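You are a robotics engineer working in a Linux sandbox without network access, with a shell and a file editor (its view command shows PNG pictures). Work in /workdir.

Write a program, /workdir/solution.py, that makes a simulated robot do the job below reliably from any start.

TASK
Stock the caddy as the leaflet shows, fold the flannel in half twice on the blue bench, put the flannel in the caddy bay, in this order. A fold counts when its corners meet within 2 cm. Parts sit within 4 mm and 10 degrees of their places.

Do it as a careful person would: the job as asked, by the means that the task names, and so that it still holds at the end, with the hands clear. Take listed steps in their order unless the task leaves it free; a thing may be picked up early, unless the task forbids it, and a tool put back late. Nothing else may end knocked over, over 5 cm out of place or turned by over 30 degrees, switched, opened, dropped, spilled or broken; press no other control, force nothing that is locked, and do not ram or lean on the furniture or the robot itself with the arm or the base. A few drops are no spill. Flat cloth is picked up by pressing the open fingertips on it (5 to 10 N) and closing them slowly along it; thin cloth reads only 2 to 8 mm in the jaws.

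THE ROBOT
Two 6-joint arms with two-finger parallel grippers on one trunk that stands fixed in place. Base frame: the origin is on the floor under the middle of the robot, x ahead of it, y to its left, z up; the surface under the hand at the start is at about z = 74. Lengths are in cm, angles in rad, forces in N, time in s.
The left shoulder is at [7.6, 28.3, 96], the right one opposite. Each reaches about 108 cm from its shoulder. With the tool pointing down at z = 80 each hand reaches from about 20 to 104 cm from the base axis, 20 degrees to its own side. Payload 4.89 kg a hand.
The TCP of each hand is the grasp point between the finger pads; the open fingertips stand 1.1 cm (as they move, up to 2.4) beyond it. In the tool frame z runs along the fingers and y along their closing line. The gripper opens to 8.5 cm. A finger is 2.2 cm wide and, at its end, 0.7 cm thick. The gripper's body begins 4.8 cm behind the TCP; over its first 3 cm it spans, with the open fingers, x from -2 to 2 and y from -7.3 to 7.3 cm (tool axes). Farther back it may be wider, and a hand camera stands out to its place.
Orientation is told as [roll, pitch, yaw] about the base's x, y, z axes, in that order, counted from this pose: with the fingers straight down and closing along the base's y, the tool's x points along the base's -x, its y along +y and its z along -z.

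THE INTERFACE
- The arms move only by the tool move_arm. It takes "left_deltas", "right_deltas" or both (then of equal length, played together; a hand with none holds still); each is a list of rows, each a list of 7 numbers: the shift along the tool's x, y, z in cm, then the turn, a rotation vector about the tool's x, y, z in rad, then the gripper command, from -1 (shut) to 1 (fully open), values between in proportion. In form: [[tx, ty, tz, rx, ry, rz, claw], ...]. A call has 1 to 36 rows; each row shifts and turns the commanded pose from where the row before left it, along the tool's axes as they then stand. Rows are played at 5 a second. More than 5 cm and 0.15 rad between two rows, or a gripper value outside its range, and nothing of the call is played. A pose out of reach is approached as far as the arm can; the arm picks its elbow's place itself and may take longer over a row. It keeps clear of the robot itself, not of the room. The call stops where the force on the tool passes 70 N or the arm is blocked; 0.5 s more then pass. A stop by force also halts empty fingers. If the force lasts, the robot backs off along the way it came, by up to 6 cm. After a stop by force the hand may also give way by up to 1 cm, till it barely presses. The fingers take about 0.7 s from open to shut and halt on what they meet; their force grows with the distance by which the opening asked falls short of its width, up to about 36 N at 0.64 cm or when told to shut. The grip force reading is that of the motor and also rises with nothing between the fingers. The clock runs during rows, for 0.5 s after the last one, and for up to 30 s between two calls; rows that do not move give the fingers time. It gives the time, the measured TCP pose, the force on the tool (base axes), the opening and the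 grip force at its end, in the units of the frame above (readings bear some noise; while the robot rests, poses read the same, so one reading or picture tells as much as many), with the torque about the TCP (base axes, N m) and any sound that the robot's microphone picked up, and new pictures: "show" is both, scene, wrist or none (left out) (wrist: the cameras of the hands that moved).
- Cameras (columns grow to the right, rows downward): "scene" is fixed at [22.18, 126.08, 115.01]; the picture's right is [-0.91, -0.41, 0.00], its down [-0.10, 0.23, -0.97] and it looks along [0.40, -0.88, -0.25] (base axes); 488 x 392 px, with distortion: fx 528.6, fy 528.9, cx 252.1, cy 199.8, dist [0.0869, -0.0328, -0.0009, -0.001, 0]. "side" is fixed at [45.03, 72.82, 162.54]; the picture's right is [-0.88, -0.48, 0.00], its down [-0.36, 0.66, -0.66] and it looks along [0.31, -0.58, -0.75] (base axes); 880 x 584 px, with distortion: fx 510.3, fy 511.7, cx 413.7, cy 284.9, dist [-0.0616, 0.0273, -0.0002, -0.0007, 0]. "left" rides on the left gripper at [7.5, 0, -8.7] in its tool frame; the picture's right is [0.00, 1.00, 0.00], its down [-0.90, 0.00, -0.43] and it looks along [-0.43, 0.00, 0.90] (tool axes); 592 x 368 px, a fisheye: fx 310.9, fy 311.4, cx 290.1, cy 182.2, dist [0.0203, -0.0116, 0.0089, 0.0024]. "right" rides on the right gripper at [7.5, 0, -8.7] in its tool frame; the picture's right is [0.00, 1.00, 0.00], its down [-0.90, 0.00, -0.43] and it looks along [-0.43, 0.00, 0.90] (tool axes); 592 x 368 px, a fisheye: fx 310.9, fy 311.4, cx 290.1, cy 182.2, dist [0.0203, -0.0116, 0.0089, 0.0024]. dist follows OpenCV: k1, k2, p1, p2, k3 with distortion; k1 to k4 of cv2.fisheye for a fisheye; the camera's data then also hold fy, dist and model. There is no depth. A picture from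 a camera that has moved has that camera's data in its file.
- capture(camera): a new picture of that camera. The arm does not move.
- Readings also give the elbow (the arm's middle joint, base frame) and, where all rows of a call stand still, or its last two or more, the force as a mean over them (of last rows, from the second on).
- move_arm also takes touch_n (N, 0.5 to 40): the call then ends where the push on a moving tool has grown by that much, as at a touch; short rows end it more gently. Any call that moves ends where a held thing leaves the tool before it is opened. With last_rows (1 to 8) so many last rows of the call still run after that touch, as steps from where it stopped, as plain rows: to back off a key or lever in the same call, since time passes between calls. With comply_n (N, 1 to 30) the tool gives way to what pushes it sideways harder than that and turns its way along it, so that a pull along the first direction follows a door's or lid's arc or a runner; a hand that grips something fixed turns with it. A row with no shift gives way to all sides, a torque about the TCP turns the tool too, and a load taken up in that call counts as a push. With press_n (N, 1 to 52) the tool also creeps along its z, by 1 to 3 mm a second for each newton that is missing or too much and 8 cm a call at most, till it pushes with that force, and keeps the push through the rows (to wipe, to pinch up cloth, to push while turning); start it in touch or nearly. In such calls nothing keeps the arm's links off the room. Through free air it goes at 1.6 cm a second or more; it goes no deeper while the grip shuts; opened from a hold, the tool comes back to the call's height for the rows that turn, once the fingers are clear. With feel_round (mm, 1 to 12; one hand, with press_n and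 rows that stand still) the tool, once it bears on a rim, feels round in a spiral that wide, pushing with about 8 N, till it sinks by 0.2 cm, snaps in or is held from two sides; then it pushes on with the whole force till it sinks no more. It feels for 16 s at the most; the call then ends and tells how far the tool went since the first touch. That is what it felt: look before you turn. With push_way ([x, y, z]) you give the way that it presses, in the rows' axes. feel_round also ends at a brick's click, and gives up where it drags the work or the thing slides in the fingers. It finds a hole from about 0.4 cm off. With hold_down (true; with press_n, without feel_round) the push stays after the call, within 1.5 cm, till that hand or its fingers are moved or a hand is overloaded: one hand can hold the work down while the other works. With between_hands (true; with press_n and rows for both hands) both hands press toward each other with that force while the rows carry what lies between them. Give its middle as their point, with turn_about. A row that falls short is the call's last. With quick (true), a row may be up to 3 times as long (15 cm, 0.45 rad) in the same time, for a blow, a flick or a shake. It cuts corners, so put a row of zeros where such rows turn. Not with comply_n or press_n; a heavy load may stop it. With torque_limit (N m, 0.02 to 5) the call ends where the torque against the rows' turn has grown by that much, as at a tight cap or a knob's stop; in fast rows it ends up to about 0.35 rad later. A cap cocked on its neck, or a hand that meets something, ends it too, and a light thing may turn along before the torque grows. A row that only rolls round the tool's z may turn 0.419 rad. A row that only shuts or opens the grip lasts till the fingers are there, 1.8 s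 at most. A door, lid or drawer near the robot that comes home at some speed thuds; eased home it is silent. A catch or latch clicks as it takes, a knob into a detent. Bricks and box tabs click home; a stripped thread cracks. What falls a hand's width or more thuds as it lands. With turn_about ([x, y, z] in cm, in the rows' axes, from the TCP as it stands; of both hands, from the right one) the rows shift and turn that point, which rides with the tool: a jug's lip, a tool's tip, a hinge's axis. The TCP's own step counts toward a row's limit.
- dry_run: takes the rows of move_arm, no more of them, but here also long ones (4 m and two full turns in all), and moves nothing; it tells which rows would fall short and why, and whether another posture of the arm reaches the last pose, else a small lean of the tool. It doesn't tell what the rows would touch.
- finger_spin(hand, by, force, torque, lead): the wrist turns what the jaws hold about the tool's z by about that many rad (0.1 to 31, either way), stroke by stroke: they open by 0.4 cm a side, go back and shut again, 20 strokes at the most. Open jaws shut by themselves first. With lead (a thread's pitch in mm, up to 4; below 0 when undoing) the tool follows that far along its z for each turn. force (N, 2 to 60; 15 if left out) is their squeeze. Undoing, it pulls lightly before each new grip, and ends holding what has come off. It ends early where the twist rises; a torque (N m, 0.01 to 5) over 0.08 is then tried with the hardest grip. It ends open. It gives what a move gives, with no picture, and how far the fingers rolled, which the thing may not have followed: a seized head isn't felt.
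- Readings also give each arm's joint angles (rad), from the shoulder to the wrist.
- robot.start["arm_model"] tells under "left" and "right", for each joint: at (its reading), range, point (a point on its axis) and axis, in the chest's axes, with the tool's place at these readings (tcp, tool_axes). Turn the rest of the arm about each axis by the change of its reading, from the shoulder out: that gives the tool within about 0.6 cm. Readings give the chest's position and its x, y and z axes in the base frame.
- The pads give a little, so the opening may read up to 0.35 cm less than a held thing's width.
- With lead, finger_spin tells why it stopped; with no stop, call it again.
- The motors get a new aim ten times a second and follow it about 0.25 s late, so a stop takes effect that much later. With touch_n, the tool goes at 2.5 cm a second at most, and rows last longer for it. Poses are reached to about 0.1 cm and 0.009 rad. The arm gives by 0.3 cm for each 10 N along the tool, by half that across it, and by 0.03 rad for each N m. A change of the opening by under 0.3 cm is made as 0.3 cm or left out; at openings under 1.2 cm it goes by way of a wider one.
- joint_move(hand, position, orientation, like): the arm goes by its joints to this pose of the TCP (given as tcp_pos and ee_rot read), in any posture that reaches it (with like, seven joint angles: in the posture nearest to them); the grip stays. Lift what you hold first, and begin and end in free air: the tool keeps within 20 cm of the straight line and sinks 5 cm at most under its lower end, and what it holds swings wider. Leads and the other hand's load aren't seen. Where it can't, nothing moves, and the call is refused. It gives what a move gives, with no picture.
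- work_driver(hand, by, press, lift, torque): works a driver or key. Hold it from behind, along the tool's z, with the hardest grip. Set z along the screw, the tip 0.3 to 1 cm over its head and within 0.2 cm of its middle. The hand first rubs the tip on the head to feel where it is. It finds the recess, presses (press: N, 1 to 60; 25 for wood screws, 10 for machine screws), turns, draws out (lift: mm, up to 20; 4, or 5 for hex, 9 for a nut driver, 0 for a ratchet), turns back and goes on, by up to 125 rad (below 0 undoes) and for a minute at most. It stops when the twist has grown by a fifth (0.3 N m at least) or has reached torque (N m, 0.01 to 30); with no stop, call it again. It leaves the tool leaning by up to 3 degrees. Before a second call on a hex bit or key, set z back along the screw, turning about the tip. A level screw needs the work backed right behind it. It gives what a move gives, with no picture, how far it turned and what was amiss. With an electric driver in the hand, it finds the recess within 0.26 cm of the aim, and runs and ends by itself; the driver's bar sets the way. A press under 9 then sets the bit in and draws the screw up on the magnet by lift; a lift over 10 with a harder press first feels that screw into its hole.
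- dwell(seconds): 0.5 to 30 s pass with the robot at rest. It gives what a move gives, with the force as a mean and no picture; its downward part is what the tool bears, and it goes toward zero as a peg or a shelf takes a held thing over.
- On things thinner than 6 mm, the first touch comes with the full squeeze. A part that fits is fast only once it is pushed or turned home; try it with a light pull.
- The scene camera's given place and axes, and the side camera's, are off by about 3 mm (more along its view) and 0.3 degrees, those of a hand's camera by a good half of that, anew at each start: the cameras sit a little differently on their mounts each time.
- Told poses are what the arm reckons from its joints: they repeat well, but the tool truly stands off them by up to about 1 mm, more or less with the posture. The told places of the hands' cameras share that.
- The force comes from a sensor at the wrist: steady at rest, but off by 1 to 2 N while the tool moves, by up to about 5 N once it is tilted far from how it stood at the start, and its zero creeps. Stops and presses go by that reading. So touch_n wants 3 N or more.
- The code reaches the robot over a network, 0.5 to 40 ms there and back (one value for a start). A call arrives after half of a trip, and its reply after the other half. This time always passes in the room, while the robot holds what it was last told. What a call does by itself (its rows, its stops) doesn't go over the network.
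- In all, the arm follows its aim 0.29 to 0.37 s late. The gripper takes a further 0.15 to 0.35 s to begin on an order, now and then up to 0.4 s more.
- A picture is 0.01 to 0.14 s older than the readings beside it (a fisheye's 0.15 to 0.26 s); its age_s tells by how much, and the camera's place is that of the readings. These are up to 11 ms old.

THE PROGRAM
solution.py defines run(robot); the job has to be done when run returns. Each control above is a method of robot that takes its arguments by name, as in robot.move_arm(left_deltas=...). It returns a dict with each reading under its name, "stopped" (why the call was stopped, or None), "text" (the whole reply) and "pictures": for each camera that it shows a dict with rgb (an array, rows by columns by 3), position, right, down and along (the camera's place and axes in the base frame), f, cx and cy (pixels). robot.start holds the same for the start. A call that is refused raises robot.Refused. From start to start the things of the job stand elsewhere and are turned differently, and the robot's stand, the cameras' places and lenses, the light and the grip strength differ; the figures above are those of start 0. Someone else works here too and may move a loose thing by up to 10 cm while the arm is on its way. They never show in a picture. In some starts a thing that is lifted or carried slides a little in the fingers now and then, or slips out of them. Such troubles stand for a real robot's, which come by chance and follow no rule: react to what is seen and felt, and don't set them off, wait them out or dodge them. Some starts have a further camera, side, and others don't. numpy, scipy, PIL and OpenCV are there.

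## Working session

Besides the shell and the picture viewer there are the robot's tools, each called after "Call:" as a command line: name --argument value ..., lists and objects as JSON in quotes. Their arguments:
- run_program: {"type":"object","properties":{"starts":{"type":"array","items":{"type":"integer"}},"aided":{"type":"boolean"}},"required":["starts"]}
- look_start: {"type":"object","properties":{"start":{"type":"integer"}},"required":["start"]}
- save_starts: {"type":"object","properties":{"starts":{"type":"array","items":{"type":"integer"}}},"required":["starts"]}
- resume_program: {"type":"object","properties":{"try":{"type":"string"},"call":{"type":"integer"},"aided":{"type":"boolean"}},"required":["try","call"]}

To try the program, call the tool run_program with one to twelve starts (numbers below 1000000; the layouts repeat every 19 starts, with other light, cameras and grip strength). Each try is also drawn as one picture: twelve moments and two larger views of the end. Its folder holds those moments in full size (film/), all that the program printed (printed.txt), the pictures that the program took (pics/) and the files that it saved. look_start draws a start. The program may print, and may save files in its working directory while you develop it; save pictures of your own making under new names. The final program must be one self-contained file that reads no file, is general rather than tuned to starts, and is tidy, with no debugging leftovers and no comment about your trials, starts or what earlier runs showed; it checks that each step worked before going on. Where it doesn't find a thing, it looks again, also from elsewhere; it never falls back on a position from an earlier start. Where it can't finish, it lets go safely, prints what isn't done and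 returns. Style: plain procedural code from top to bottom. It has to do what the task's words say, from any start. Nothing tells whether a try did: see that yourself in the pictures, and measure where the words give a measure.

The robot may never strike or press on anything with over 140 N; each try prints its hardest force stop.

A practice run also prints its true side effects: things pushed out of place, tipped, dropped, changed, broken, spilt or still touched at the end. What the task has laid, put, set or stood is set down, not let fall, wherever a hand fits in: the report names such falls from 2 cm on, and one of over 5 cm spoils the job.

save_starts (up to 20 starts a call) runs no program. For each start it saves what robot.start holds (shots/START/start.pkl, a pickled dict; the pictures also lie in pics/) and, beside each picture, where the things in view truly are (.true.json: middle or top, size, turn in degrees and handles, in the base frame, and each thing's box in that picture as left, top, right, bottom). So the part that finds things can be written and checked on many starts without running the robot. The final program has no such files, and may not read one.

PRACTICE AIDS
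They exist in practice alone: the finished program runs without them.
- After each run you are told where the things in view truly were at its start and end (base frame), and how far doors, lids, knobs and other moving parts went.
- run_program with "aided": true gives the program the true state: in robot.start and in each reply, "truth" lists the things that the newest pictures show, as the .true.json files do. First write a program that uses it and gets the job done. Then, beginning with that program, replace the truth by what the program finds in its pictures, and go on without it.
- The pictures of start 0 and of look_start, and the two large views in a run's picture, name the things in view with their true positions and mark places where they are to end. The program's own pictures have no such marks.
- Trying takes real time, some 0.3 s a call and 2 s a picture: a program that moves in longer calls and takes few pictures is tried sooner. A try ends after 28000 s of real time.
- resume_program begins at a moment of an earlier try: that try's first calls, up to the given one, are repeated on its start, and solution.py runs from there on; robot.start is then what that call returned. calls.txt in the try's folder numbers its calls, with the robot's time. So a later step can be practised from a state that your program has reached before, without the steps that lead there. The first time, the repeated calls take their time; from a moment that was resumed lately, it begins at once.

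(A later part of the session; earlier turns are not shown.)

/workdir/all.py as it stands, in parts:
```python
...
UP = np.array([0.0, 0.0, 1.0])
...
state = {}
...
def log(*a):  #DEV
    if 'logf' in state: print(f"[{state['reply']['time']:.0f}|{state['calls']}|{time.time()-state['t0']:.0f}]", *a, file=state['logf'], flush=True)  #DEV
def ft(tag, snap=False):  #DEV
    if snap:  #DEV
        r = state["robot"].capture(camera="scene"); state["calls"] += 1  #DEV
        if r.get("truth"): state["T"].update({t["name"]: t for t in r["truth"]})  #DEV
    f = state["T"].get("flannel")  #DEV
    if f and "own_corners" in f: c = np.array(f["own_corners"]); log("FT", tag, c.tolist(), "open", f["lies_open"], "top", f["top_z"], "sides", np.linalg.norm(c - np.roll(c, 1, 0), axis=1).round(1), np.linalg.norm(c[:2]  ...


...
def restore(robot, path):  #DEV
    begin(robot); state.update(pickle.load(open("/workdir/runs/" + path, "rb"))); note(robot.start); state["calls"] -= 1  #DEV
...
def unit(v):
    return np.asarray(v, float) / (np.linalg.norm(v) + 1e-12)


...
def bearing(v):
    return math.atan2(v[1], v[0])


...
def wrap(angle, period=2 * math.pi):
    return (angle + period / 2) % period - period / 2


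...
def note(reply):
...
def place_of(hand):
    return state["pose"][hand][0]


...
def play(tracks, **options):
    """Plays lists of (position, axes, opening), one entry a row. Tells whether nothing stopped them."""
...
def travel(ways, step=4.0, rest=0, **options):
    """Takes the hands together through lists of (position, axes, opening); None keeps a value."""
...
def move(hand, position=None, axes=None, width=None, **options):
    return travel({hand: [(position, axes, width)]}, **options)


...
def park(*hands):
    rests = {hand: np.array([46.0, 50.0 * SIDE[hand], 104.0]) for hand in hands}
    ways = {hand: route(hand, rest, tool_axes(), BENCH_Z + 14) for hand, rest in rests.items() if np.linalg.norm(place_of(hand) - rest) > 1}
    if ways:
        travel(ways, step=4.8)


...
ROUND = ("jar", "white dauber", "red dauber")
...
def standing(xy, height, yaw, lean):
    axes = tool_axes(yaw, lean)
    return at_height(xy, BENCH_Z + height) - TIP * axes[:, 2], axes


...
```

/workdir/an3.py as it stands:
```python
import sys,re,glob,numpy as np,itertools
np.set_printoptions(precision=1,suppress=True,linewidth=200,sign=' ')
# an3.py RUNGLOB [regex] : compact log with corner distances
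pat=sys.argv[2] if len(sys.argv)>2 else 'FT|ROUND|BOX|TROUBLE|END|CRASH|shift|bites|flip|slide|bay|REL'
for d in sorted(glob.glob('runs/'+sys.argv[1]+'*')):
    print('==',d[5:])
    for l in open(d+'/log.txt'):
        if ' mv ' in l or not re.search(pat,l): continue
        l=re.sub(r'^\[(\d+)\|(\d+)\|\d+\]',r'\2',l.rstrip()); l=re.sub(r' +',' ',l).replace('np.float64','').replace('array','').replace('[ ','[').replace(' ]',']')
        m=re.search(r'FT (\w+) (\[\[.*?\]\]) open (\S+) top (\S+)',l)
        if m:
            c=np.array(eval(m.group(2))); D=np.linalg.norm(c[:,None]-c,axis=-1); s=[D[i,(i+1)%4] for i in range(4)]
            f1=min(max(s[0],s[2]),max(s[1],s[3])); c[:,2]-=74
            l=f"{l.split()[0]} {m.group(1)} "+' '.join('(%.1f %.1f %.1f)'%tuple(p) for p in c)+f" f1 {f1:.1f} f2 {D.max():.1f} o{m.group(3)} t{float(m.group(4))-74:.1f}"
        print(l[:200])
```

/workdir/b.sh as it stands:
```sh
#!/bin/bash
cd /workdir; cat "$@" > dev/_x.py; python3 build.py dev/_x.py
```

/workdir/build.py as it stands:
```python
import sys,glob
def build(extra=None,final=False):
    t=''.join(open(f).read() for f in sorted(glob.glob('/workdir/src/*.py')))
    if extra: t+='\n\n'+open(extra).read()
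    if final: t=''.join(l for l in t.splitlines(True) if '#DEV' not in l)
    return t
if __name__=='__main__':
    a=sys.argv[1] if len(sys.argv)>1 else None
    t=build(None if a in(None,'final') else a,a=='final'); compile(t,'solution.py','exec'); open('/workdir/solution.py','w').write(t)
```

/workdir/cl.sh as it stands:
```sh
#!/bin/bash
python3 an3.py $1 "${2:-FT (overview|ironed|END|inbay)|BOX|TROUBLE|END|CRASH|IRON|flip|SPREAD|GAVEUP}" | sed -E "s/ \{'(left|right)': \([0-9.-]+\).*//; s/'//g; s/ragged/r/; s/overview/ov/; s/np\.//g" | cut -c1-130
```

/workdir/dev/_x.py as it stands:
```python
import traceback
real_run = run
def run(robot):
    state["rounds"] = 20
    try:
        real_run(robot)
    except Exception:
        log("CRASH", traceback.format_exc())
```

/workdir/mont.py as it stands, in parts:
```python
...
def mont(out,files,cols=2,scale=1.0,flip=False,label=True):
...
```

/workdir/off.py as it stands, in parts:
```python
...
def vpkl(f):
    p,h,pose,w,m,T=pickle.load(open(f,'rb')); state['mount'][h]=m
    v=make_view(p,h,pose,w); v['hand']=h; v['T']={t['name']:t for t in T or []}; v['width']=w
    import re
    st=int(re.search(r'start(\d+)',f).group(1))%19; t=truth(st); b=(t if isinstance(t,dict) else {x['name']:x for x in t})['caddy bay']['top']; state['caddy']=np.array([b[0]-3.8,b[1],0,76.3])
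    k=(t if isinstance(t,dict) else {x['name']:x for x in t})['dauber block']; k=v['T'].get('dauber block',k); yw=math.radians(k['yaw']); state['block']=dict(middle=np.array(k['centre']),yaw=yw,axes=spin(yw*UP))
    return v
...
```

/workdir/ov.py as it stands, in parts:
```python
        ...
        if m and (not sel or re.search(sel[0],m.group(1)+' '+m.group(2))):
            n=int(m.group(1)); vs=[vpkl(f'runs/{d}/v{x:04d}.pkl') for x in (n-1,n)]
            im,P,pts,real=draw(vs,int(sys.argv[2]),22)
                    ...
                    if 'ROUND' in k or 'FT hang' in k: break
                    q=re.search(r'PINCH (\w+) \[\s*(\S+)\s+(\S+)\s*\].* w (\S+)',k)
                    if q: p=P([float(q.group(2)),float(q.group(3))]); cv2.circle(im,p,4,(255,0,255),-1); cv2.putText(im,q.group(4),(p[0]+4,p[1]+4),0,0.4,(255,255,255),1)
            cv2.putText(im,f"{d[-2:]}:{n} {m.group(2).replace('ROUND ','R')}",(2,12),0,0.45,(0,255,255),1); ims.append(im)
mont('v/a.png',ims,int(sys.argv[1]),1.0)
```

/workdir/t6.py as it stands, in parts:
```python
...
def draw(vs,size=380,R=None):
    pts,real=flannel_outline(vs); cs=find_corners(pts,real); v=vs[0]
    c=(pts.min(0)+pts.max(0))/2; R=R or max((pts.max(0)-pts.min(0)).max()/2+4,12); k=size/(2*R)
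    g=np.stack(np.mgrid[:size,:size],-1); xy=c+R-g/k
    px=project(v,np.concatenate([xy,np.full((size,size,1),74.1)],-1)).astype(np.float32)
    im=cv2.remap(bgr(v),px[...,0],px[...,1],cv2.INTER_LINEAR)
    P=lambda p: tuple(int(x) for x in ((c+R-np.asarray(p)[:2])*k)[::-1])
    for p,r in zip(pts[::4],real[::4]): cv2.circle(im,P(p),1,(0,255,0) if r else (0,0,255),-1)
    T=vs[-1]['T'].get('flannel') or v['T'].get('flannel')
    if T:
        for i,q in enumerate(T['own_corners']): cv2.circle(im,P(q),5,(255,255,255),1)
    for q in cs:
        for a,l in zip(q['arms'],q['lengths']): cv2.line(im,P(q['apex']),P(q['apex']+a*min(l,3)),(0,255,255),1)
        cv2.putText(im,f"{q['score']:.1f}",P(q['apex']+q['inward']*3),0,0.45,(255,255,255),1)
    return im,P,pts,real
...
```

```bash
cd /workdir; grep -v ' look ' runs/039_start70/log.txt | sed -n '/|57|128/,$p' | sed -E 's/^\[[0-9]+\|([0-9]+)\|[0-9]+\]/\1/; s/ +/ /g; s/ypl \[[^]]*\]//; s/M \[[^]]*\]//' | cut -c1-175 | head -90
```

```text
57 pregrasp jar [ 73.41 -12.53 76.3 ] -0.005 0.85 first [ 73.38 -12.52 76.3 ] 0.017
58 mv right [ 73.39 -12.48 82.31] err [-0.02 0.05 -0. ] 0.002  F [0.8, -0.4, 0.1]  w 6.4 0.0 
59 mv right [ 73.43 -12.51 78.82] err [0.02 0.02 0.01] 0.002  F [0.5, -0.2, 0.5]  w 6.4 0.0 {'touch_n': 6.0} 
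60 mv right [ 73.44 -12.51 78.84] err [0.01 0. 0.02] 0.000  F [0.6, -0.2, 0.3]  w 4.41 31.5 
62 mv right [ 73.37 -12.54 86.81] err [-0.04 -0.01 -0. ] 0.000  F [-0.1, -0.2, -1.6]  w 4.41 31.5 
62 held 4.41 [ 0.04 -0. 2.54]
63 mv right [ 80.37 -30.51 86.6 ] err [ 0.03 -0.04 -0.04] 0.002  F [0.3, -0.2, -1.1]  w 4.41 31.8 
64 caddy again [0.05 0.06 0. 0. ] 194.0
65 mv right [ 75.89 -30.43 82.38] err [0. 0.01 0.04] 0.005  F [0.6, -0.3, -1.1]  w 4.41 31.6 
67 mv right [ 75.91 -30.42 81.49] err [ 0.02 0.02 -0.05] 0.007  F [-0.3, 0.0, -0.2]  w 4.41 31.6 {'touch_n': 6.0} 
68 mv right [ 75.83 -30.5 81.58] err [-0.06 -0.06 0.04] 0.009  F [0.5, 0.3, -0.7]  w 4.41 31.4 
69 mv right [ 75.91 -30.42 81.55] err [0.02 0.02 0.01] 0.009  F [0.2, -0.9, -0.6]  w 4.41 32.1 
70 mv right [ 75.92 -30.41 81.5 ] err [ 0.03 0.03 -0.04] 0.005  F [0.0, -0.2, -0.6]  w 4.41 32.4 
71 mv right [ 75.83 -30.44 81.54] err [-0.06 -0. 0. ] 0.006  F [0.2, -0.2, -0.5]  w 4.41 32.2 
72 mv right [ 75.84 -30.44 79.9 ] err [-0.05 -0. 1.16] 0.006  F [0.3, -0.2, 1.2]  w 4.41 31.9 stopped in row 11 (right hand): the force on the tool changed by as much as was a
72 insert jar [0. 0.] sunk 1.24
72 TROUBLE the jar does not go into its pocket
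75 mv right [ 75.93 -30.4 88.03] err [0.09 0.04 0.03] 0.001  F [0.0, -0.9, -1.4]  w 4.41 31.7 
76 mv right [72.97 -2.01 80.33] err [-0.07 -0.01 -0.01] 0.005  F [-0.1, -0.2, -0.6]  w 4.41 31.6 
78 mv right [73.02 -1.99 79.42] err [-0.02 0.01 1.18] 0.009  F [-0.2, -0.6, 1.4]  w 4.41 32.4 stopped in row 7 (right hand): the force on the tool changed by as much as was as
78 set down at [73. -2.] [-0.02 0.01 0.58] [0. 0. 0.] -0.0
79 mv right [73.02 -1.99 79.43] err [0. 0. 0.01] 0.000  F [-0.2, -0.7, 0.8]  w 6.4 0.0 
80 mv right [73.03 -2. 83.44] err [ 0.01 -0.01 0.02] 0.000  F [0.2, -0.7, -0.1]  w 6.4 0.1 
81 mv right [72.99 -2.04 90.03] err [-0.01 -0.04 0.03] 0.002  F [-0.1, 0.5, -0.3]  w 8.47 0.0 
82 close jar (array([72.91, -2.03, 76.3 ]), np.float64(0.83), array([0., 0., 1.]))
82 grip 3.09 [0.26 0. 0. ] [72.91 -2.03 76.6 ] 4.4 2.0 True
83 mv right [72.86 -2.01 84.26] err [-0.05 0.02 -0.05] 0.004  F [0.4, -0.8, -0.1]  w 8.47 0.0 
84 pregrasp jar [72.97 -2.06 76.3 ] -0.014 0.84 first [72.91 -2.03 76.3 ] 0.006
85 mv right [72.99 -2.04 82.26] err [ 0.02 0.02 -0.05] 0.004  F [0.3, -0.3, 0.2]  w 6.4 0.1 
86 mv right [73.08 -2.06 78.87] err [0.11 0. 0.06] 0.009  F [0.5, -0.1, 0.4]  w 6.4 0.1 {'touch_n': 6.0} 
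87 mv right [72.88 -2.07 78.86] err [-0.09 -0.01 0.05] 0.003  F [-0.2, -1.2, 0.1]  w 6.4 0.1 
88 mv right [72.98 -2.08 78.74] err [ 0.01 -0.02 -0.07] 0.003  F [-0.6, -0.5, 0.5]  w 6.4 0.1 
89 mv right [72.98 -2.06 78.86] err [0.01 0. 0.05] 0.003  F [-0.4, -0.4, -0.1]  w 6.4 0.0 
90 mv right [72.98 -2.1 78.78] err [ 0.01 -0.04 -0.03] 0.008  F [1.0, 0.3, 0.8]  w 6.4 0.0 
91 mv right [72.98 -2.1 78.8 ] err [0. 0. 0.02] 0.000  F [0.8, 0.2, 0.9]  w 4.41 31.5 
93 mv right [72.97 -2.04 86.81] err [-0. 0.02 -0. ] 0.001  F [0.1, -0.1, -1.8]  w 4.41 31.7 
93 held 4.41 [-0. 0. 2.5]
94 mv right [ 80.11 -29.77 86.77] err [-0.2 0.7 0.17] 0.008  F [0.5, -0.3, 0.2]  w 2.39 1.2 stopped in row 10 (right hand): the held thing left the tool; the commanded pose is
94 TROUBLE the jar slipped out of the fingers
97 mv right [ 80.1 -29.82 87.99] err [-0.01 -0.05 -0.01] 0.002  F [-0.4, -0.9, -0.1]  w 0.0 26.5 
98 mv right [ 80.1 -29.79 90. ] err [-0.01 -0.02 0. ] 0.006  F [-0.6, -0.1, 0.5]  w 8.51 0.0 
99 close jar (array([ 78.97, -21.79, 76.3 ]), np.float64(0.81), array([0., 0., 1.]))
100 mv right [ 78.98 -21.72 90.06] err [0.01 0.07 0.06] 0.006  F [-0.7, 0.2, -0.4]  w 8.51 0.0 
101 close jar (array([ 79.02, -21.74, 76.3 ]), np.float64(0.86), array([0., 0., 1.]))
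101 grip 3.09 [0.26 0. 0. ] [ 79.02 -21.74 76.6 ] 4.4 2.0 True
102 mv right [ 79.08 -21.81 84.3 ] err [ 0.06 -0.07 -0.01] 0.003  F [0.5, -0.6, 0.4]  w 8.51 0.0 
103 pregrasp jar [ 82. -21.07 76.3 ] 0.234 -0.06 first [ 79.02 -21.74 76.3 ] 0.012
103 TROUBLE the jar is not where it was
106 mv right [ 79.07 -21.79 88.01] err [-0.01 0.02 0.01] 0.004  F [-0.5, -0.7, 0.1]  w 8.51 0.0 
107 mv right [ 78.96 -21.69 90.03] err [-0.06 0.05 0.03] 0.003  F [0.2, -0.1, 0.3]  w 8.51 0.0 
108 close jar (array([ 86.89, -20.21, 76.3 ]), np.float64(0.8), array([0., 0., 1.]))
109 mv right [ 86.9 -20.26 89.97] err [ 0.01 -0.05 -0.03] 0.008  F [0.4, -0.6, 0.2]  w 8.51 0.0 
110 close jar (array([ 86.79, -20.32, 76.3 ]), np.float64(0.86), array([0., 0., 1.]))
110 grip 3.09 [0.26 0. 0. ] [ 86.79 -20.32 76.6 ] 4.4 2.0 True
111 mv right [ 86.82 -20.29 84.31] err [ 0.03 0.03 -0. ] 0.008  F [-0.1, 0.3, 0.9]  w 8.51 0.0 
112 pregrasp jar [ 86.81 -20.28 76.3 ] -0.01 0.86 first [ 86.79 -20.32 76.3 ] 0.009
113 mv right [ 86.81 -20.29 82.33] err [ 0. -0.01 0.02] 0.006  F [0.4, -1.7, -0.4]  w 6.4 0.0 
114 mv right [ 86.79 -20.28 78.78] err [-0.02 -0. -0.03] 0.007  F [0.4, -0.6, 1.0]  w 6.4 0.0 {'touch_n': 6.0} 
115 mv right [ 86.79 -20.28 78.8 ] err [-0.02 -0. -0.01] 0.006  F [0.7, 0.0, 0.3]  w 6.4 0.0 
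116 mv right [ 86.79 -20.29 78.8 ] err [-0.02 -0.01 -0.01] 0.006  F [0.6, 0.3, 0.4]  w 6.4 0.0 
117 mv right [ 86.84 -20.36 78.83] err [ 0.03 -0.08 0.02] 0.007  F [0.5, -0.2, 0.5]  w 6.44 0.1 
118 mv right [ 86.87 -20.19 78.81] err [ 0.06 0.09 -0. ] 0.006  F [0.2, -0.2, 0.6]  w 6.44 0.0 
119 mv right [ 86.87 -20.19 78.83] err [0. 0. 0.02] 0.000  F [0.4, -0.4, 1.0]  w 4.41 32.1 
121 mv right [ 86.79 -20.29 86.82] err [-0.02 -0.01 0.01] 0.000  F [0.3, -1.1, -1.4]  w 4.41 32.4 
121 held 4.41 [ 0.08 -0. 2.53]
122 mv right [ 80.33 -30.45 86.65] err [-0.06 0.02 0.02] 0.006  F [0.3, 0.2, -0.3]  w 3.33 0.1 stopped in row 8 (right hand): the held thing left the tool; the commanded pose 
122 TROUBLE the jar slipped out of the fingers
125 mv right [ 80.36 -30.43 87.97] err [ 0.03 0.02 -0.03] 0.000  F [-0.1, -0.9, -0.8]  w 0.0 26.3 
126 mv right [ 80.32 -30.41 90.04] err [-0.01 0.04 0.04] 0.005  F [0.1, -1.2, 0.1]  w 8.51 0.0 
127 close jar (array([110.8 , -26.76, 76.3 ]), np.float64(0.47), array([ 0., 0., -1.]))
128 mv right [103.9 -27.76 88.34] err [-0.01 0.01 -0.07] 0.008  F [-0.1, 0.1, -0.2]  w 8.51 0.0 
129 close jar (array([107.88, -47.85, 76.2 ]), np.float64(0.52), array([-1., 0., 0.]))
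130 mv right [100.96 -47.39 88.42] err [0.03 0.06 0.01] 0.005  F [0.6, 0.7, -0.6]  w 8.51 0.0 
131 close jar (array([107.86, -48.74, 76.2 ]), np.float64(0.41), array([-1., 0., 0.]))
131 TROUBLE the jar is out of reach
134 mv right [100.96 -47.44 88.42] err [ 0. -0.05 0. ] 0.000  F [1.0, 1.2, -0.3]  w 8.51 0.1 
135 mv right [100.92 -48.27 88.42] err [0. 0.01 0.01] 0.006  F [0.0, 0.6, -0.3]  w 8.51 0.1 
136 close jar (array([107.87, -48.75, 76.2 ]), np.float64(0.41), array([-1., 0., 0.]))
136 TROUBLE the jar is out of reach
139 mv right [100.92 -48.25 88.42] err [0. 0.02 0. ] 0.000  F [-0.2, 0.7, -0.3]  w 8.51 0.1 
139 GAVEUP the jar is out of reach
140 mv right [ 46.04 -50.06 104.23] err [ 0.04 -0.06 0.23] 0.006  F [0.5, -0.2, -0.4]  w 8.51 0.1 
141 FT END [[106.6, 24.9, 74.8], [100.8, 16.2, 74.1], [100.7, 13.9, 75.1], [90.9, 26.4, 74.1]] open 0.26 top 80.2 sides [15.8 10.5 2.5 15.9] [12.5 14.2]
```

```bash
cd /workdir; for s in 58 72 57 67; do grep -v ' look ' runs/039_start$s/log.txt | grep -v ' mv ' | grep -B4 -A1 'TROUBLE the \(jar\|brush\|eraser\|red\|white\)' | sed -E 's/^\[[0-9]+\|([0-9]+)\|[0-9]+\]/\1/; s/ +/ /g; s/np.float64//g' | cut -c1-140; echo; done
```

```text
111 proud brush 0.01
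115 close eraser (array([87.28, 38.11, 75.7 ]), (0.89), array([0., 0., 1.]))
115 grip 1.83 [-0.27 0. 0. ] [87.28 38.11 76.2 ] 4.8 2.0 [0. 0. 1.]
117 pregrasp eraser [87.29 38.13 75.7 ] 1.304 0.91 first [87.28 38.11 75.7 ] 1.305
126 TROUBLE the eraser slipped out of the fingers
131 close eraser (array([87.35, 38.01, 75.7 ]), (0.88), array([0., 0., 1.]))
--
285 insert red dauber [0.16 0.28] sunk -0.68
292 insert red dauber [ 0.16 -0.28] sunk -0.66
299 insert red dauber [-0.16 0.28] sunk -0.67
306 insert red dauber [-0.16 -0.28] sunk -0.67
307 TROUBLE the red dauber does not go into its pocket
313 set down at [64.5 -2.5] [0.21 0.05 0.75] [0. 0. 0.] -0.0

85 pregrasp brush [72.85 -7.13 75.9 ] -0.002 0.71 first [72.83 -7.16 75.9 ] -0.002
94 held 2.27 [-0.02 -0. 3.17]
96 caddy again [ 0.02 -0.02 0. 0. ] 80.0
100 insert brush [0. 0.] sunk 0.97
100 TROUBLE the brush does not go into its pocket
106 set down at [66.75 5.25] [0.06 0.03 0.83] [-1.57 0. 0. ] -0.31
--
135 close eraser (array([78.08, 50.07, 75.7 ]), (0.85), array([0., 0., 1.]))
135 grip 1.79 [-0.51 0. 0. ] [78.08 50.07 76.2 ] 4.8 2.0 [0. 0. 1.]
137 pregrasp eraser [77.95 50.06 75.7 ] 1.066 0.9 first [78.08 50.07 75.7 ] 1.059
146 held 4.64 [-0.02 0. 2.7 ]
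147 TROUBLE the eraser slipped out of the fingers
153 close eraser (array([75.09, 16.74, 75.7 ]), (0.82), array([0., 0., 1.]))
--
226 proud white dauber -0.08
229 close red dauber (array([76.84, 4.31, 76.95]), (0.69), array([0., 0., 1.]))
229 grip 3.09 [0.26 0. 0. ] [76.84 4.31 77.9 ] 2.4 2.0 True
231 pregrasp red dauber [76.83 4.35 76.95] 0.035 0.73 first [76.84 4.31 76.95] -0.015
236 TROUBLE the red dauber slipped out of the fingers
241 close red dauber (array([74.8 , 4.37, 75.05]), (0.76), array([-1. , 0. , 0.1]))

18 spotted red dauber [(array([77.42, 27.14, 76.95]), (0.67)), (array([77.46, 27.52, 76.95]), (0.59)), (array([77.56, 27.16, 76.95]), (0.64)
20 close jar (array([77.51, 42.66, 76.3 ]), (0.87), array([0., 0., 1.]))
20 grip 1.89 [0.26 0. 0. ] [77.51 42.66 76.6 ] 4.4 2.0 [0. 0. 1.]
22 pregrasp jar [77.76 42.92 76.3 ] -0.029 -0.39 first [77.51 42.66 76.3 ] -0.016
22 TROUBLE the jar is not where it was
27 close jar (array([68.76, 42.2 , 76.3 ]), (0.89), array([0., 0., 1.]))

64 proud jar -0.02
68 close brush (array([93.16, 41.93, 75.9 ]), (0.69), array([0., 0., 1.]))
68 grip 2.25 [1.23 0. 0. ] [93.16 41.93 76.7 ] 2.4 2.0 [0. 0. 1.]
70 pregrasp brush [93.77 43.57 75.9 ] 1.229 -0.31 first [93.16 41.93 75.9 ] 1.231
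70 TROUBLE the brush is not where it was
75 close brush (array([90.01, 49.02, 75.9 ]), (0.68), array([0., 0., 1.]))
```

```bash
cd /workdir; cat > t27.py <<'E'
import re,glob,sys,numpy as np
np.set_printoptions(precision=1,suppress=True,linewidth=200)
for d in sorted(glob.glob('runs/'+sys.argv[1]+'*')):
    last=None; cur=None
    for l in open(d+'/log.txt'):
        m=re.search(r'FT (\w+) (\[\[.*?\]\]) open',l)
        if 'IRON' in l:
            sp={h:np.array([float(a),float(b)]) for h,a,b in re.findall(r"'(\w+)': array\(\[\s*(\S+?)\s*,\s*(\S+?)\s*\]\)",l)}
            w=float(re.search(r'\} (\S+) \{',l).group(1)); cur=(l.split('|')[1],sp,w,last)
        if m:
            c=np.array(eval(m.group(2)))-[0,0,74]
            if m.group(1)=='ironing': mid=c
            if m.group(1)=='ironed':
                n,sp,w,b=cur; cen=b[:,:2].mean(0)
                for h,xy in sp.items():
                    for i in range(4):
                        if np.linalg.norm(b[i,:2]-xy)<4.5:
                            if np.ptp(b[:,:2],axis=0).min()>20: u=np.sign(xy-cen)/2**.5
                            else: u=None
                            f=lambda p:np.r_[p[:2]-xy,p[2]]
                            if b[i,2]>0.45 or c[i,2]>0.45: print(d[-2:],n,h[0],w,i,f(b[i]),f(mid[i]),f(c[i]))
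            last=c
E
python3 t27.py 039
```

```text
57 416 l 6.3 2 [-1.   0.1  0.4] [-3.1  1.9  0.1] [-3.   1.7  0.5]
57 424 r 5.2 0 [-1.   0.6  1.2] [-0.   1.5  0.7] [0.9 2.6 0.2]
57 464 r 4.4 2 [-1.2 -0.2  0.7] [-1.7 -1.9  0.1] [-1.5 -1.6  0.1]
57 472 l 3.8 0 [0.  0.6 0.7] [1.1 1.4 0. ] [1.  1.  0.5]
57 472 r 3.8 1 [-0.2 -0.5  0.6] [ 0.1 -0.3  0.1] [ 0.1 -0.3  0.1]
57 483 r 4.6 1 [-0.4  0.3  0.1] [0.1 0.1 0.1] [-1.5  1.3  1. ]
57 520 r 3.8 0 [-0.6 -0.3  1.1] [ 0.3 -0.6  0.1] [-0.  -0.5  0.5]
57 565 l 3.8 2 [0.6 0.5 1.6] [1.6 1.  0.1] [1.4 0.8 1.3]
57 565 r 3.8 1 [-0.1  0.9  1.2] [ 1.8 -0.8  0.4] [ 1.7 -0.3  0.7]
57 610 l 3.8 3 [-1.7 -1.   2. ] [0.8 1.7 0.2] [-0.   0.7  2.4]
58 440 r 3.8 2 [-1.2 -0.5  1.3] [-2.8 -1.1  0.7] [-2.6 -1.   1. ]
58 569 r 3.8 1 [-0.5  0.   1. ] [-1.9 -0.8  0.3] [-1.5 -0.9  0.8]
58 577 l 3.8 3 [-0.8  0.6  1.6] [1.4 1.5 0.1] [0.7 0.9 1.4]
58 622 l 3.8 2 [0.3 0.2 1.5] [1.5 0.8 0.1] [1.1 0.3 1.4]
58 622 l 3.8 3 [0.1 0.4 1.1] [1.1 0.9 0. ] [0.8 0.5 1. ]
58 667 r 3.8 0 [ 0.  -0.7  1.5] [ 0.6 -1.3  0.1] [ 0.5 -1.3  1.3]
58 667 r 3.8 1 [ 0.6 -0.2  0.9] [ 1.  -0.7  0.1] [ 1.  -0.7  0.7]
58 667 r 3.8 2 [-0.7 -0.6  0.9] [-0.2 -1.1  0.2] [-0.3 -1.1  0.8]
58 667 r 3.8 3 [-0.6 -0.4  0.7] [ 0.  -0.9  0.1] [-0.1 -0.8  0.6]
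58 712 r 3.6 0 [-0.3  0.8  2.2] [-0.8  1.3  0.6] [-0.7  1.1  1.9]
58 712 r 3.6 1 [-0.9  0.1  1.6] [-1.   0.5  0.6] [-1.   0.5  1.4]
58 712 r 3.6 2 [0.3 0.7 1.6] [0.2 1.  0.7] [0.2 1.  1.3]
58 712 r 3.6 3 [0.2 0.5 1.3] [-0.1  0.9  0.6] [0.1 0.8 1.2]
59 331 r 3.8 1 [0.  0.3 1.2] [-1.5 -1.1  0.6] [-0.7 -0.3  1.6]
59 339 r 3.8 0 [-0.3  0.2  0.8] [ 0.4 -0.1  0.6] [0.2 0.1 0.9]
59 384 l 3.9 2 [0.3 0.4 0.8] [1.3 1.1 0.1] [1.1 1.  0.5]
59 384 r 3.9 0 [-1.3 -0.6  0.9] [-1.2 -0.6  0.5] [-1.2 -0.5  0.6]
59 558 l 3.8 0 [0.4 0.2 1.2] [1.4 0.9 0.1] [1.4 0.7 0.7]
59 558 r 3.8 1 [-1.6  1.5  1.3] [ 1.5 -0.8  0.1] [ 0.8 -0.   1.8]
59 614 l 3.8 0 [-0.2  0.1  1.7] [0.4 0.2 0.7] [0.3 0.3 0.7]
59 614 l 3.8 3 [-2.7 -0.6  2.6] [-1.9 -1.   0.5] [-1.8 -0.7  1.9]
67 491 l 4.2 2 [0.8 0.9 0.6] [2.1 0.9 0.2] [2.  0.9 0.5]
67 536 l 3.8 2 [1.3 0.4 0.5] [1.9 0.7 0.1] [1.8 0.7 0.3]
67 536 l 3.8 3 [-1.1 -1.4  1.6] [1.2 0.9 0.1] [ 0.5 -0.4  2.1]
67 536 r 3.8 0 [-0.3 -0.8  1.1] [ 0.3 -0.9  0.1] [ 0.3 -0.8  0.9]
67 581 l 3.8 0 [ 0.  -0.2  0.5] [2.4 2.3 0.2] [2.4 2.3 0.4]
67 581 l 3.8 2 [0.  0.6 1.8] [2.4 3.3 1.3] [2.4 3.2 1.8]
67 637 r 3.6 0 [-0.2  1.2  1.7] [-1.   1.9  0.6] [-1.   1.8  0.9]
67 637 r 3.6 1 [ 1.5 -1.4  0.6] [ 0.8 -0.9  0.6] [ 0.8 -0.9  0.6]
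67 637 r 3.6 2 [-0.6 -2.3  1.9] [-1.5 -1.6  1.5] [-1.5 -1.7  1.6]
67 637 r 3.6 3 [0.7 0.8 1.7] [-0.2  1.7  0.7] [-0.2  1.6  1. ]
72 430 l 3.8 1 [-2.8 -0.5  1.9] [-2.3 -0.3  1.7] [-2.2  0.   1.6]
72 466 l 3.8 1 [0.5 0.5 0.6] [1.2 1.4 0. ] [1.  1.  0.9]
72 511 l 3.8 0 [0.5 0.7 1.3] [1.9 0.3 0.1] [1.6 0.2 1.2]
72 511 l 3.8 1 [0.7 0.6 0.9] [1.7 0.4 0. ] [1.5 0.3 0.7]
72 511 r 3.8 3 [-1.2 -0.6  2. ] [ 1.6 -1.2  1.1] [ 1.1 -1.2  1.7]
72 556 l 3.8 0 [0.3 1.2 0.7] [2.  3.3 0.7] [2.2 4.  0.1]
72 556 l 3.8 1 [-0.6  1.   0.8] [1.5 3.7 0.7] [1.6 4.  0.2]
72 556 l 3.8 3 [0.5 0.1 1. ] [2.3 2.5 0.9] [2.4 2.6 0.5]
72 601 r 3.6 0 [-0.8  0.6  1. ] [-1.3  1.2  0.6] [-1.4  1.2  0.9]
72 601 r 3.6 1 [-0.9  0.1  1.1] [-1.7  1.4  0.7] [-1.6  1.   0.9]
72 601 r 3.6 2 [1.4 1.  0.6] [0.9 1.4 0.6] [0.9 1.4 0.6]
72 601 r 3.6 3 [0.7 0.9 1.3] [0.1 1.5 0.6] [0.1 1.5 1.1]
```

```bash
cd /workdir; cat dev/r1.py
cat > dev/x1.py <<'E'
import traceback
def corner(i):
    return ft("now", True)[i]
def run(robot):
    restore(robot, "039_start59/s0347.pkl")
    try:
        park("left")
        for i, inward in ((1, unit([1, 1])), (0, unit([-1, 1]))):
          for force, wait, inset in ((5, 2, 0.8), (5, 20, 0.8), (25, 2, 0.8), (25, 15, 0.8), (25, 2, 2.5)) if i == 1 else ((25, 2, 1.5), (25, 25, 1.5)):
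            c = corner(i)
            tip = c[:2] - inward * (c[2] - 74) * 0.4
            yaw = wrap(bearing(inward), math.pi)
            p0, axes = standing(tip + (inset + 3.0) * inward, 0.45, yaw, (0, 0))
            p1, _ = standing(tip + inset * inward, 0.45, yaw, (0, 0))
            travel({"right": [(p0 + 4 * UP, axes, 0.0), (p0,)]}, step=3.0, rest=1)
            move("right", p1, step=1.0)
            move("right", p1 - UP, step=0.4, touch_n=3.0)
            play({"right": [(*state["pose"]["right"], 0.0)] * 10}, press_n=force, hold_down=True)
            note(robot.dwell(seconds=wait)); log("F", state["reply"]["right_contact_force"])
            ft("pressed", True)
            move("right", place_of("right") + 4 * UP, step=1.5, rest=3)
            log("EXP", i, force, wait, inset, c, corner(i))
    except Exception:
        log("CRASH", traceback.format_exc())
E
./b.sh dev/x1.py
```

```text
import traceback
def run(robot):
    restore(robot, "031_start20/s0309.pkl"); state["rounds"] = 5
    try:
        state["loop"] = 1, -state["box"][1], 0, 0, 0
        find_front()
        spread_ = spread
        def stop(*a): raise SystemExit
        globals()["spread"] = stop
        fold_and_stow()
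    except Trouble as t:
        log("END", t); ft("trouble", True)
    except SystemExit:
        log("STOP")
    except Exception:
        log("CRASH", traceback.format_exc())
```

Call:
resume_program --try "039_start59" --call 347 --aided true

```text
start 59: the program ran to its end; ended at 760 s after 64 calls; force stops 0; side effects: dauber block was pushed out of place; picture: runs/040_start59/film.png
truly, at the start (base frame, cm): cream jar middle [74.0, 41.1, 76.3], turned -98.0 degrees; welt brush middle [63.6, 42.3, 75.9], turned 80.0 degrees; suede eraser middle [84.0, 29.5, 75.7], turned 106.0 degrees; white dauber middle [64.5, 23.6, 76.9], turned -138.0 degrees; red dauber middle [72.5, 29.5, 76.9], turned 75.0 degrees; flannel middle [85.1, 15.5, 75.8], its own corners [[93.5, 23.2, 75.6], [88.7, 13.6, 74.1], [84.8, 4.0, 79.2], [77.6, 22.0, 74.1]], 28% lying open; blue bench top [89.7, -9.7, 74.0], turned -90.0 degrees; caddy bay top [81.2, -43.2, 74.5], turned -90.0 degrees; dauber block middle [62.2, 7.3, 75.0], turned -90.0 degrees
truly, at the end (base frame, cm): cream jar middle [65.9, -35.5, 76.8], turned -114.0 degrees; welt brush middle [67.8, -44.5, 76.4], turned 90.0 degrees; suede eraser middle [63.9, -44.4, 76.2], turned 90.0 degrees; white dauber middle [64.0, -51.8, 77.3], turned -153.0 degrees; red dauber middle [67.8, -51.8, 77.3], turned 46.0 degrees; flannel middle [67.1, -4.0, 74.1], its own corners [[82.5, -20.0, 74.8], [53.0, -21.0, 74.7], [52.9, 11.7, 72.0], [81.3, 13.4, 74.1]], 99% lying open; blue bench top [89.7, -9.7, 74.0], turned -90.0 degrees; caddy bay top [81.2, -43.2, 74.5], turned -90.0 degrees; shine caddy middle [77.4, -43.2, 75.5], turned -90.0 degrees; leaflet middle [108.8, -32.5, 87.3], turned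 -85.0 degrees; dauber block middle [62.3, 37.4, 75.0], turned -90.0 degrees; laces middle [67.2, 66.5, 74.9], turned -85.0 degrees; glue middle [67.2, 76.0, 74.9], turned -85.0 degrees
```

```bash
cd /workdir; grep -E 'EXP|CRASH|FT pressed| F \[[^]]*\]$' runs/040_start59/log.txt | cut -c1-150
```

```text
[635|354|19] F [-0.7, -0.8, 4.6]
[635|355|20] FT pressed [[85.5, -16.6, 74.9], [56.2, -18.1, 74.9], [54.8, 14.3, 74.3], [84.0, 16.9, 74.1]] open 0.99 top 75.5 sides [33.5 29.3 32.4 29
[636|357|23] EXP 1 5 2 0.8 [ 57.4 -16.9  75.6] [ 56.8 -17.7  75.5]
[664|363|71] F [-0.7, -0.9, 4.6]
[664|364|71] FT pressed [[84.9, -17.3, 74.9], [55.7, -18.7, 75.2], [54.2, 13.7, 74.4], [83.4, 16.2, 74.1]] open 0.99 top 75.5 sides [33.5 29.2 32.4 29
[666|366|74] EXP 1 5 20 0.8 [ 56.8 -17.7  75.5] [ 56.  -18.4  79.1]
[675|372|86] F [-6.0, -2.8, 25.4]
[675|373|87] FT pressed [[83.1, -19.3, 74.9], [53.7, -20.5, 75.0], [52.8, 12.4, 73.3], [81.9, 14.1, 74.1]] open 0.99 top 75.0 sides [33.4 29.4 33.  29
[677|375|89] EXP 1 25 2 0.8 [ 56.  -18.4  79.1] [ 54.2 -20.   75.6]
[699|381|132] F [1.3, -0.6, 11.1]
[699|382|132] FT pressed [[82.4, -20.0, 74.9], [53.1, -21.1, 74.2], [52.9, 11.7, 72.0], [81.3, 13.4, 74.1]] open 0.98 top 74.9 sides [33.4 29.3 32.9 2
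[701|384|136] EXP 1 25 15 0.8 [ 54.2 -20.   75.6] [ 53.  -21.   74.8]
[710|390|151] F [-0.9, -1.8, 13.7]
[710|391|152] FT pressed [[82.4, -20.0, 74.9], [53.0, -21.0, 74.7], [52.9, 11.7, 72.0], [81.3, 13.4, 74.1]] open 0.99 top 74.9 sides [33.4 29.4 32.8 2
[712|393|155] EXP 1 25 2 2.5 [ 53.  -21.   74.8] [ 53.  -21.   74.7]
[724|399|170] F [-6.2, -0.6, 25.6]
[724|400|171] FT pressed [[82.5, -20.1, 74.0], [53.0, -21.0, 74.7], [52.9, 11.7, 72.0], [81.3, 13.4, 74.1]] open 0.99 top 74.7 sides [33.5 29.5 32.8 2
[726|402|174] EXP 0 25 2 1.5 [ 82.4 -20.   74.9] [ 82.4 -20.   74.9]
[758|408|222] F [-7.6, -2.7, 25.3]
[758|409|222] FT pressed [[82.6, -20.1, 74.0], [53.0, -21.0, 74.7], [52.9, 11.7, 72.0], [81.3, 13.4, 74.1]] open 0.99 top 74.7 sides [33.5 29.6 32.8 2
[760|411|225] EXP 0 25 25 1.5 [ 82.4 -20.   74.9] [ 82.5 -20.   74.8]
```

```bash
cd /workdir
cat > kv.py <<'E'
from t6 import *
import re
# kv.py cols size RUNGLOB... : first kite + the next two overviews
ims=[]
for g in sys.argv[3:]:
  for d in sorted(glob.glob('runs/'+g)):
    L=open(d+'/log.txt').read().splitlines(); k=0; r=0
    for i,l in enumerate(L):
        m=re.match(r'\[\d+\|(\d+)\|\d+\] (ROUND \d+|KITE)',l)
        if not m: continue
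        n=int(m.group(1)); kite='KITE' in l
        if kite:
            k+=1
            if k>1 or r>1: continue
        else:
            r+=1
            if r>3: break
        vs=[vpkl(f'{d}/v{x:04d}.pkl') for x in ((n,) if kite else (n-1,n))]
        im,P,pts,real=draw(vs,int(sys.argv[2]),23)
        T=vs[-1]['T'].get('flannel')
        if T:
            for j,q in enumerate(T['own_corners']): cv2.putText(im,f"{j}:{q[2]-74:.1f}",P(np.array(q[:2])+[1,-1]),0,0.45,(0,255,0),1)
        for kk in L[i+1:i+40]:
            if 'ROUND' in kk or 'FT hang' in kk: break
            q=re.search(r'PINCH (\w+) \[\s*(\S+)\s+(\S+)\s*\].* w (\S+)',kk)
            if q: p=P([float(q.group(2)),float(q.group(3))]); cv2.circle(im,p,4,(255,0,255),-1)
        cv2.putText(im,f"{d[-2:]}:{n} {m.group(2).replace('ROUND ','R')}",(2,12),0,0.45,(0,255,255),1); ims.append(im)
mont('v/a.png',ims,int(sys.argv[1]),1.0)
E
sed -i 's/^        cv2.putText(im,f"{q\[.score.\]:.1f}".*$//' t6.py; python3 kv.py 4 370 '039_start5[789]' '039_start67' '039_start72'
```

```text
(no output)
```

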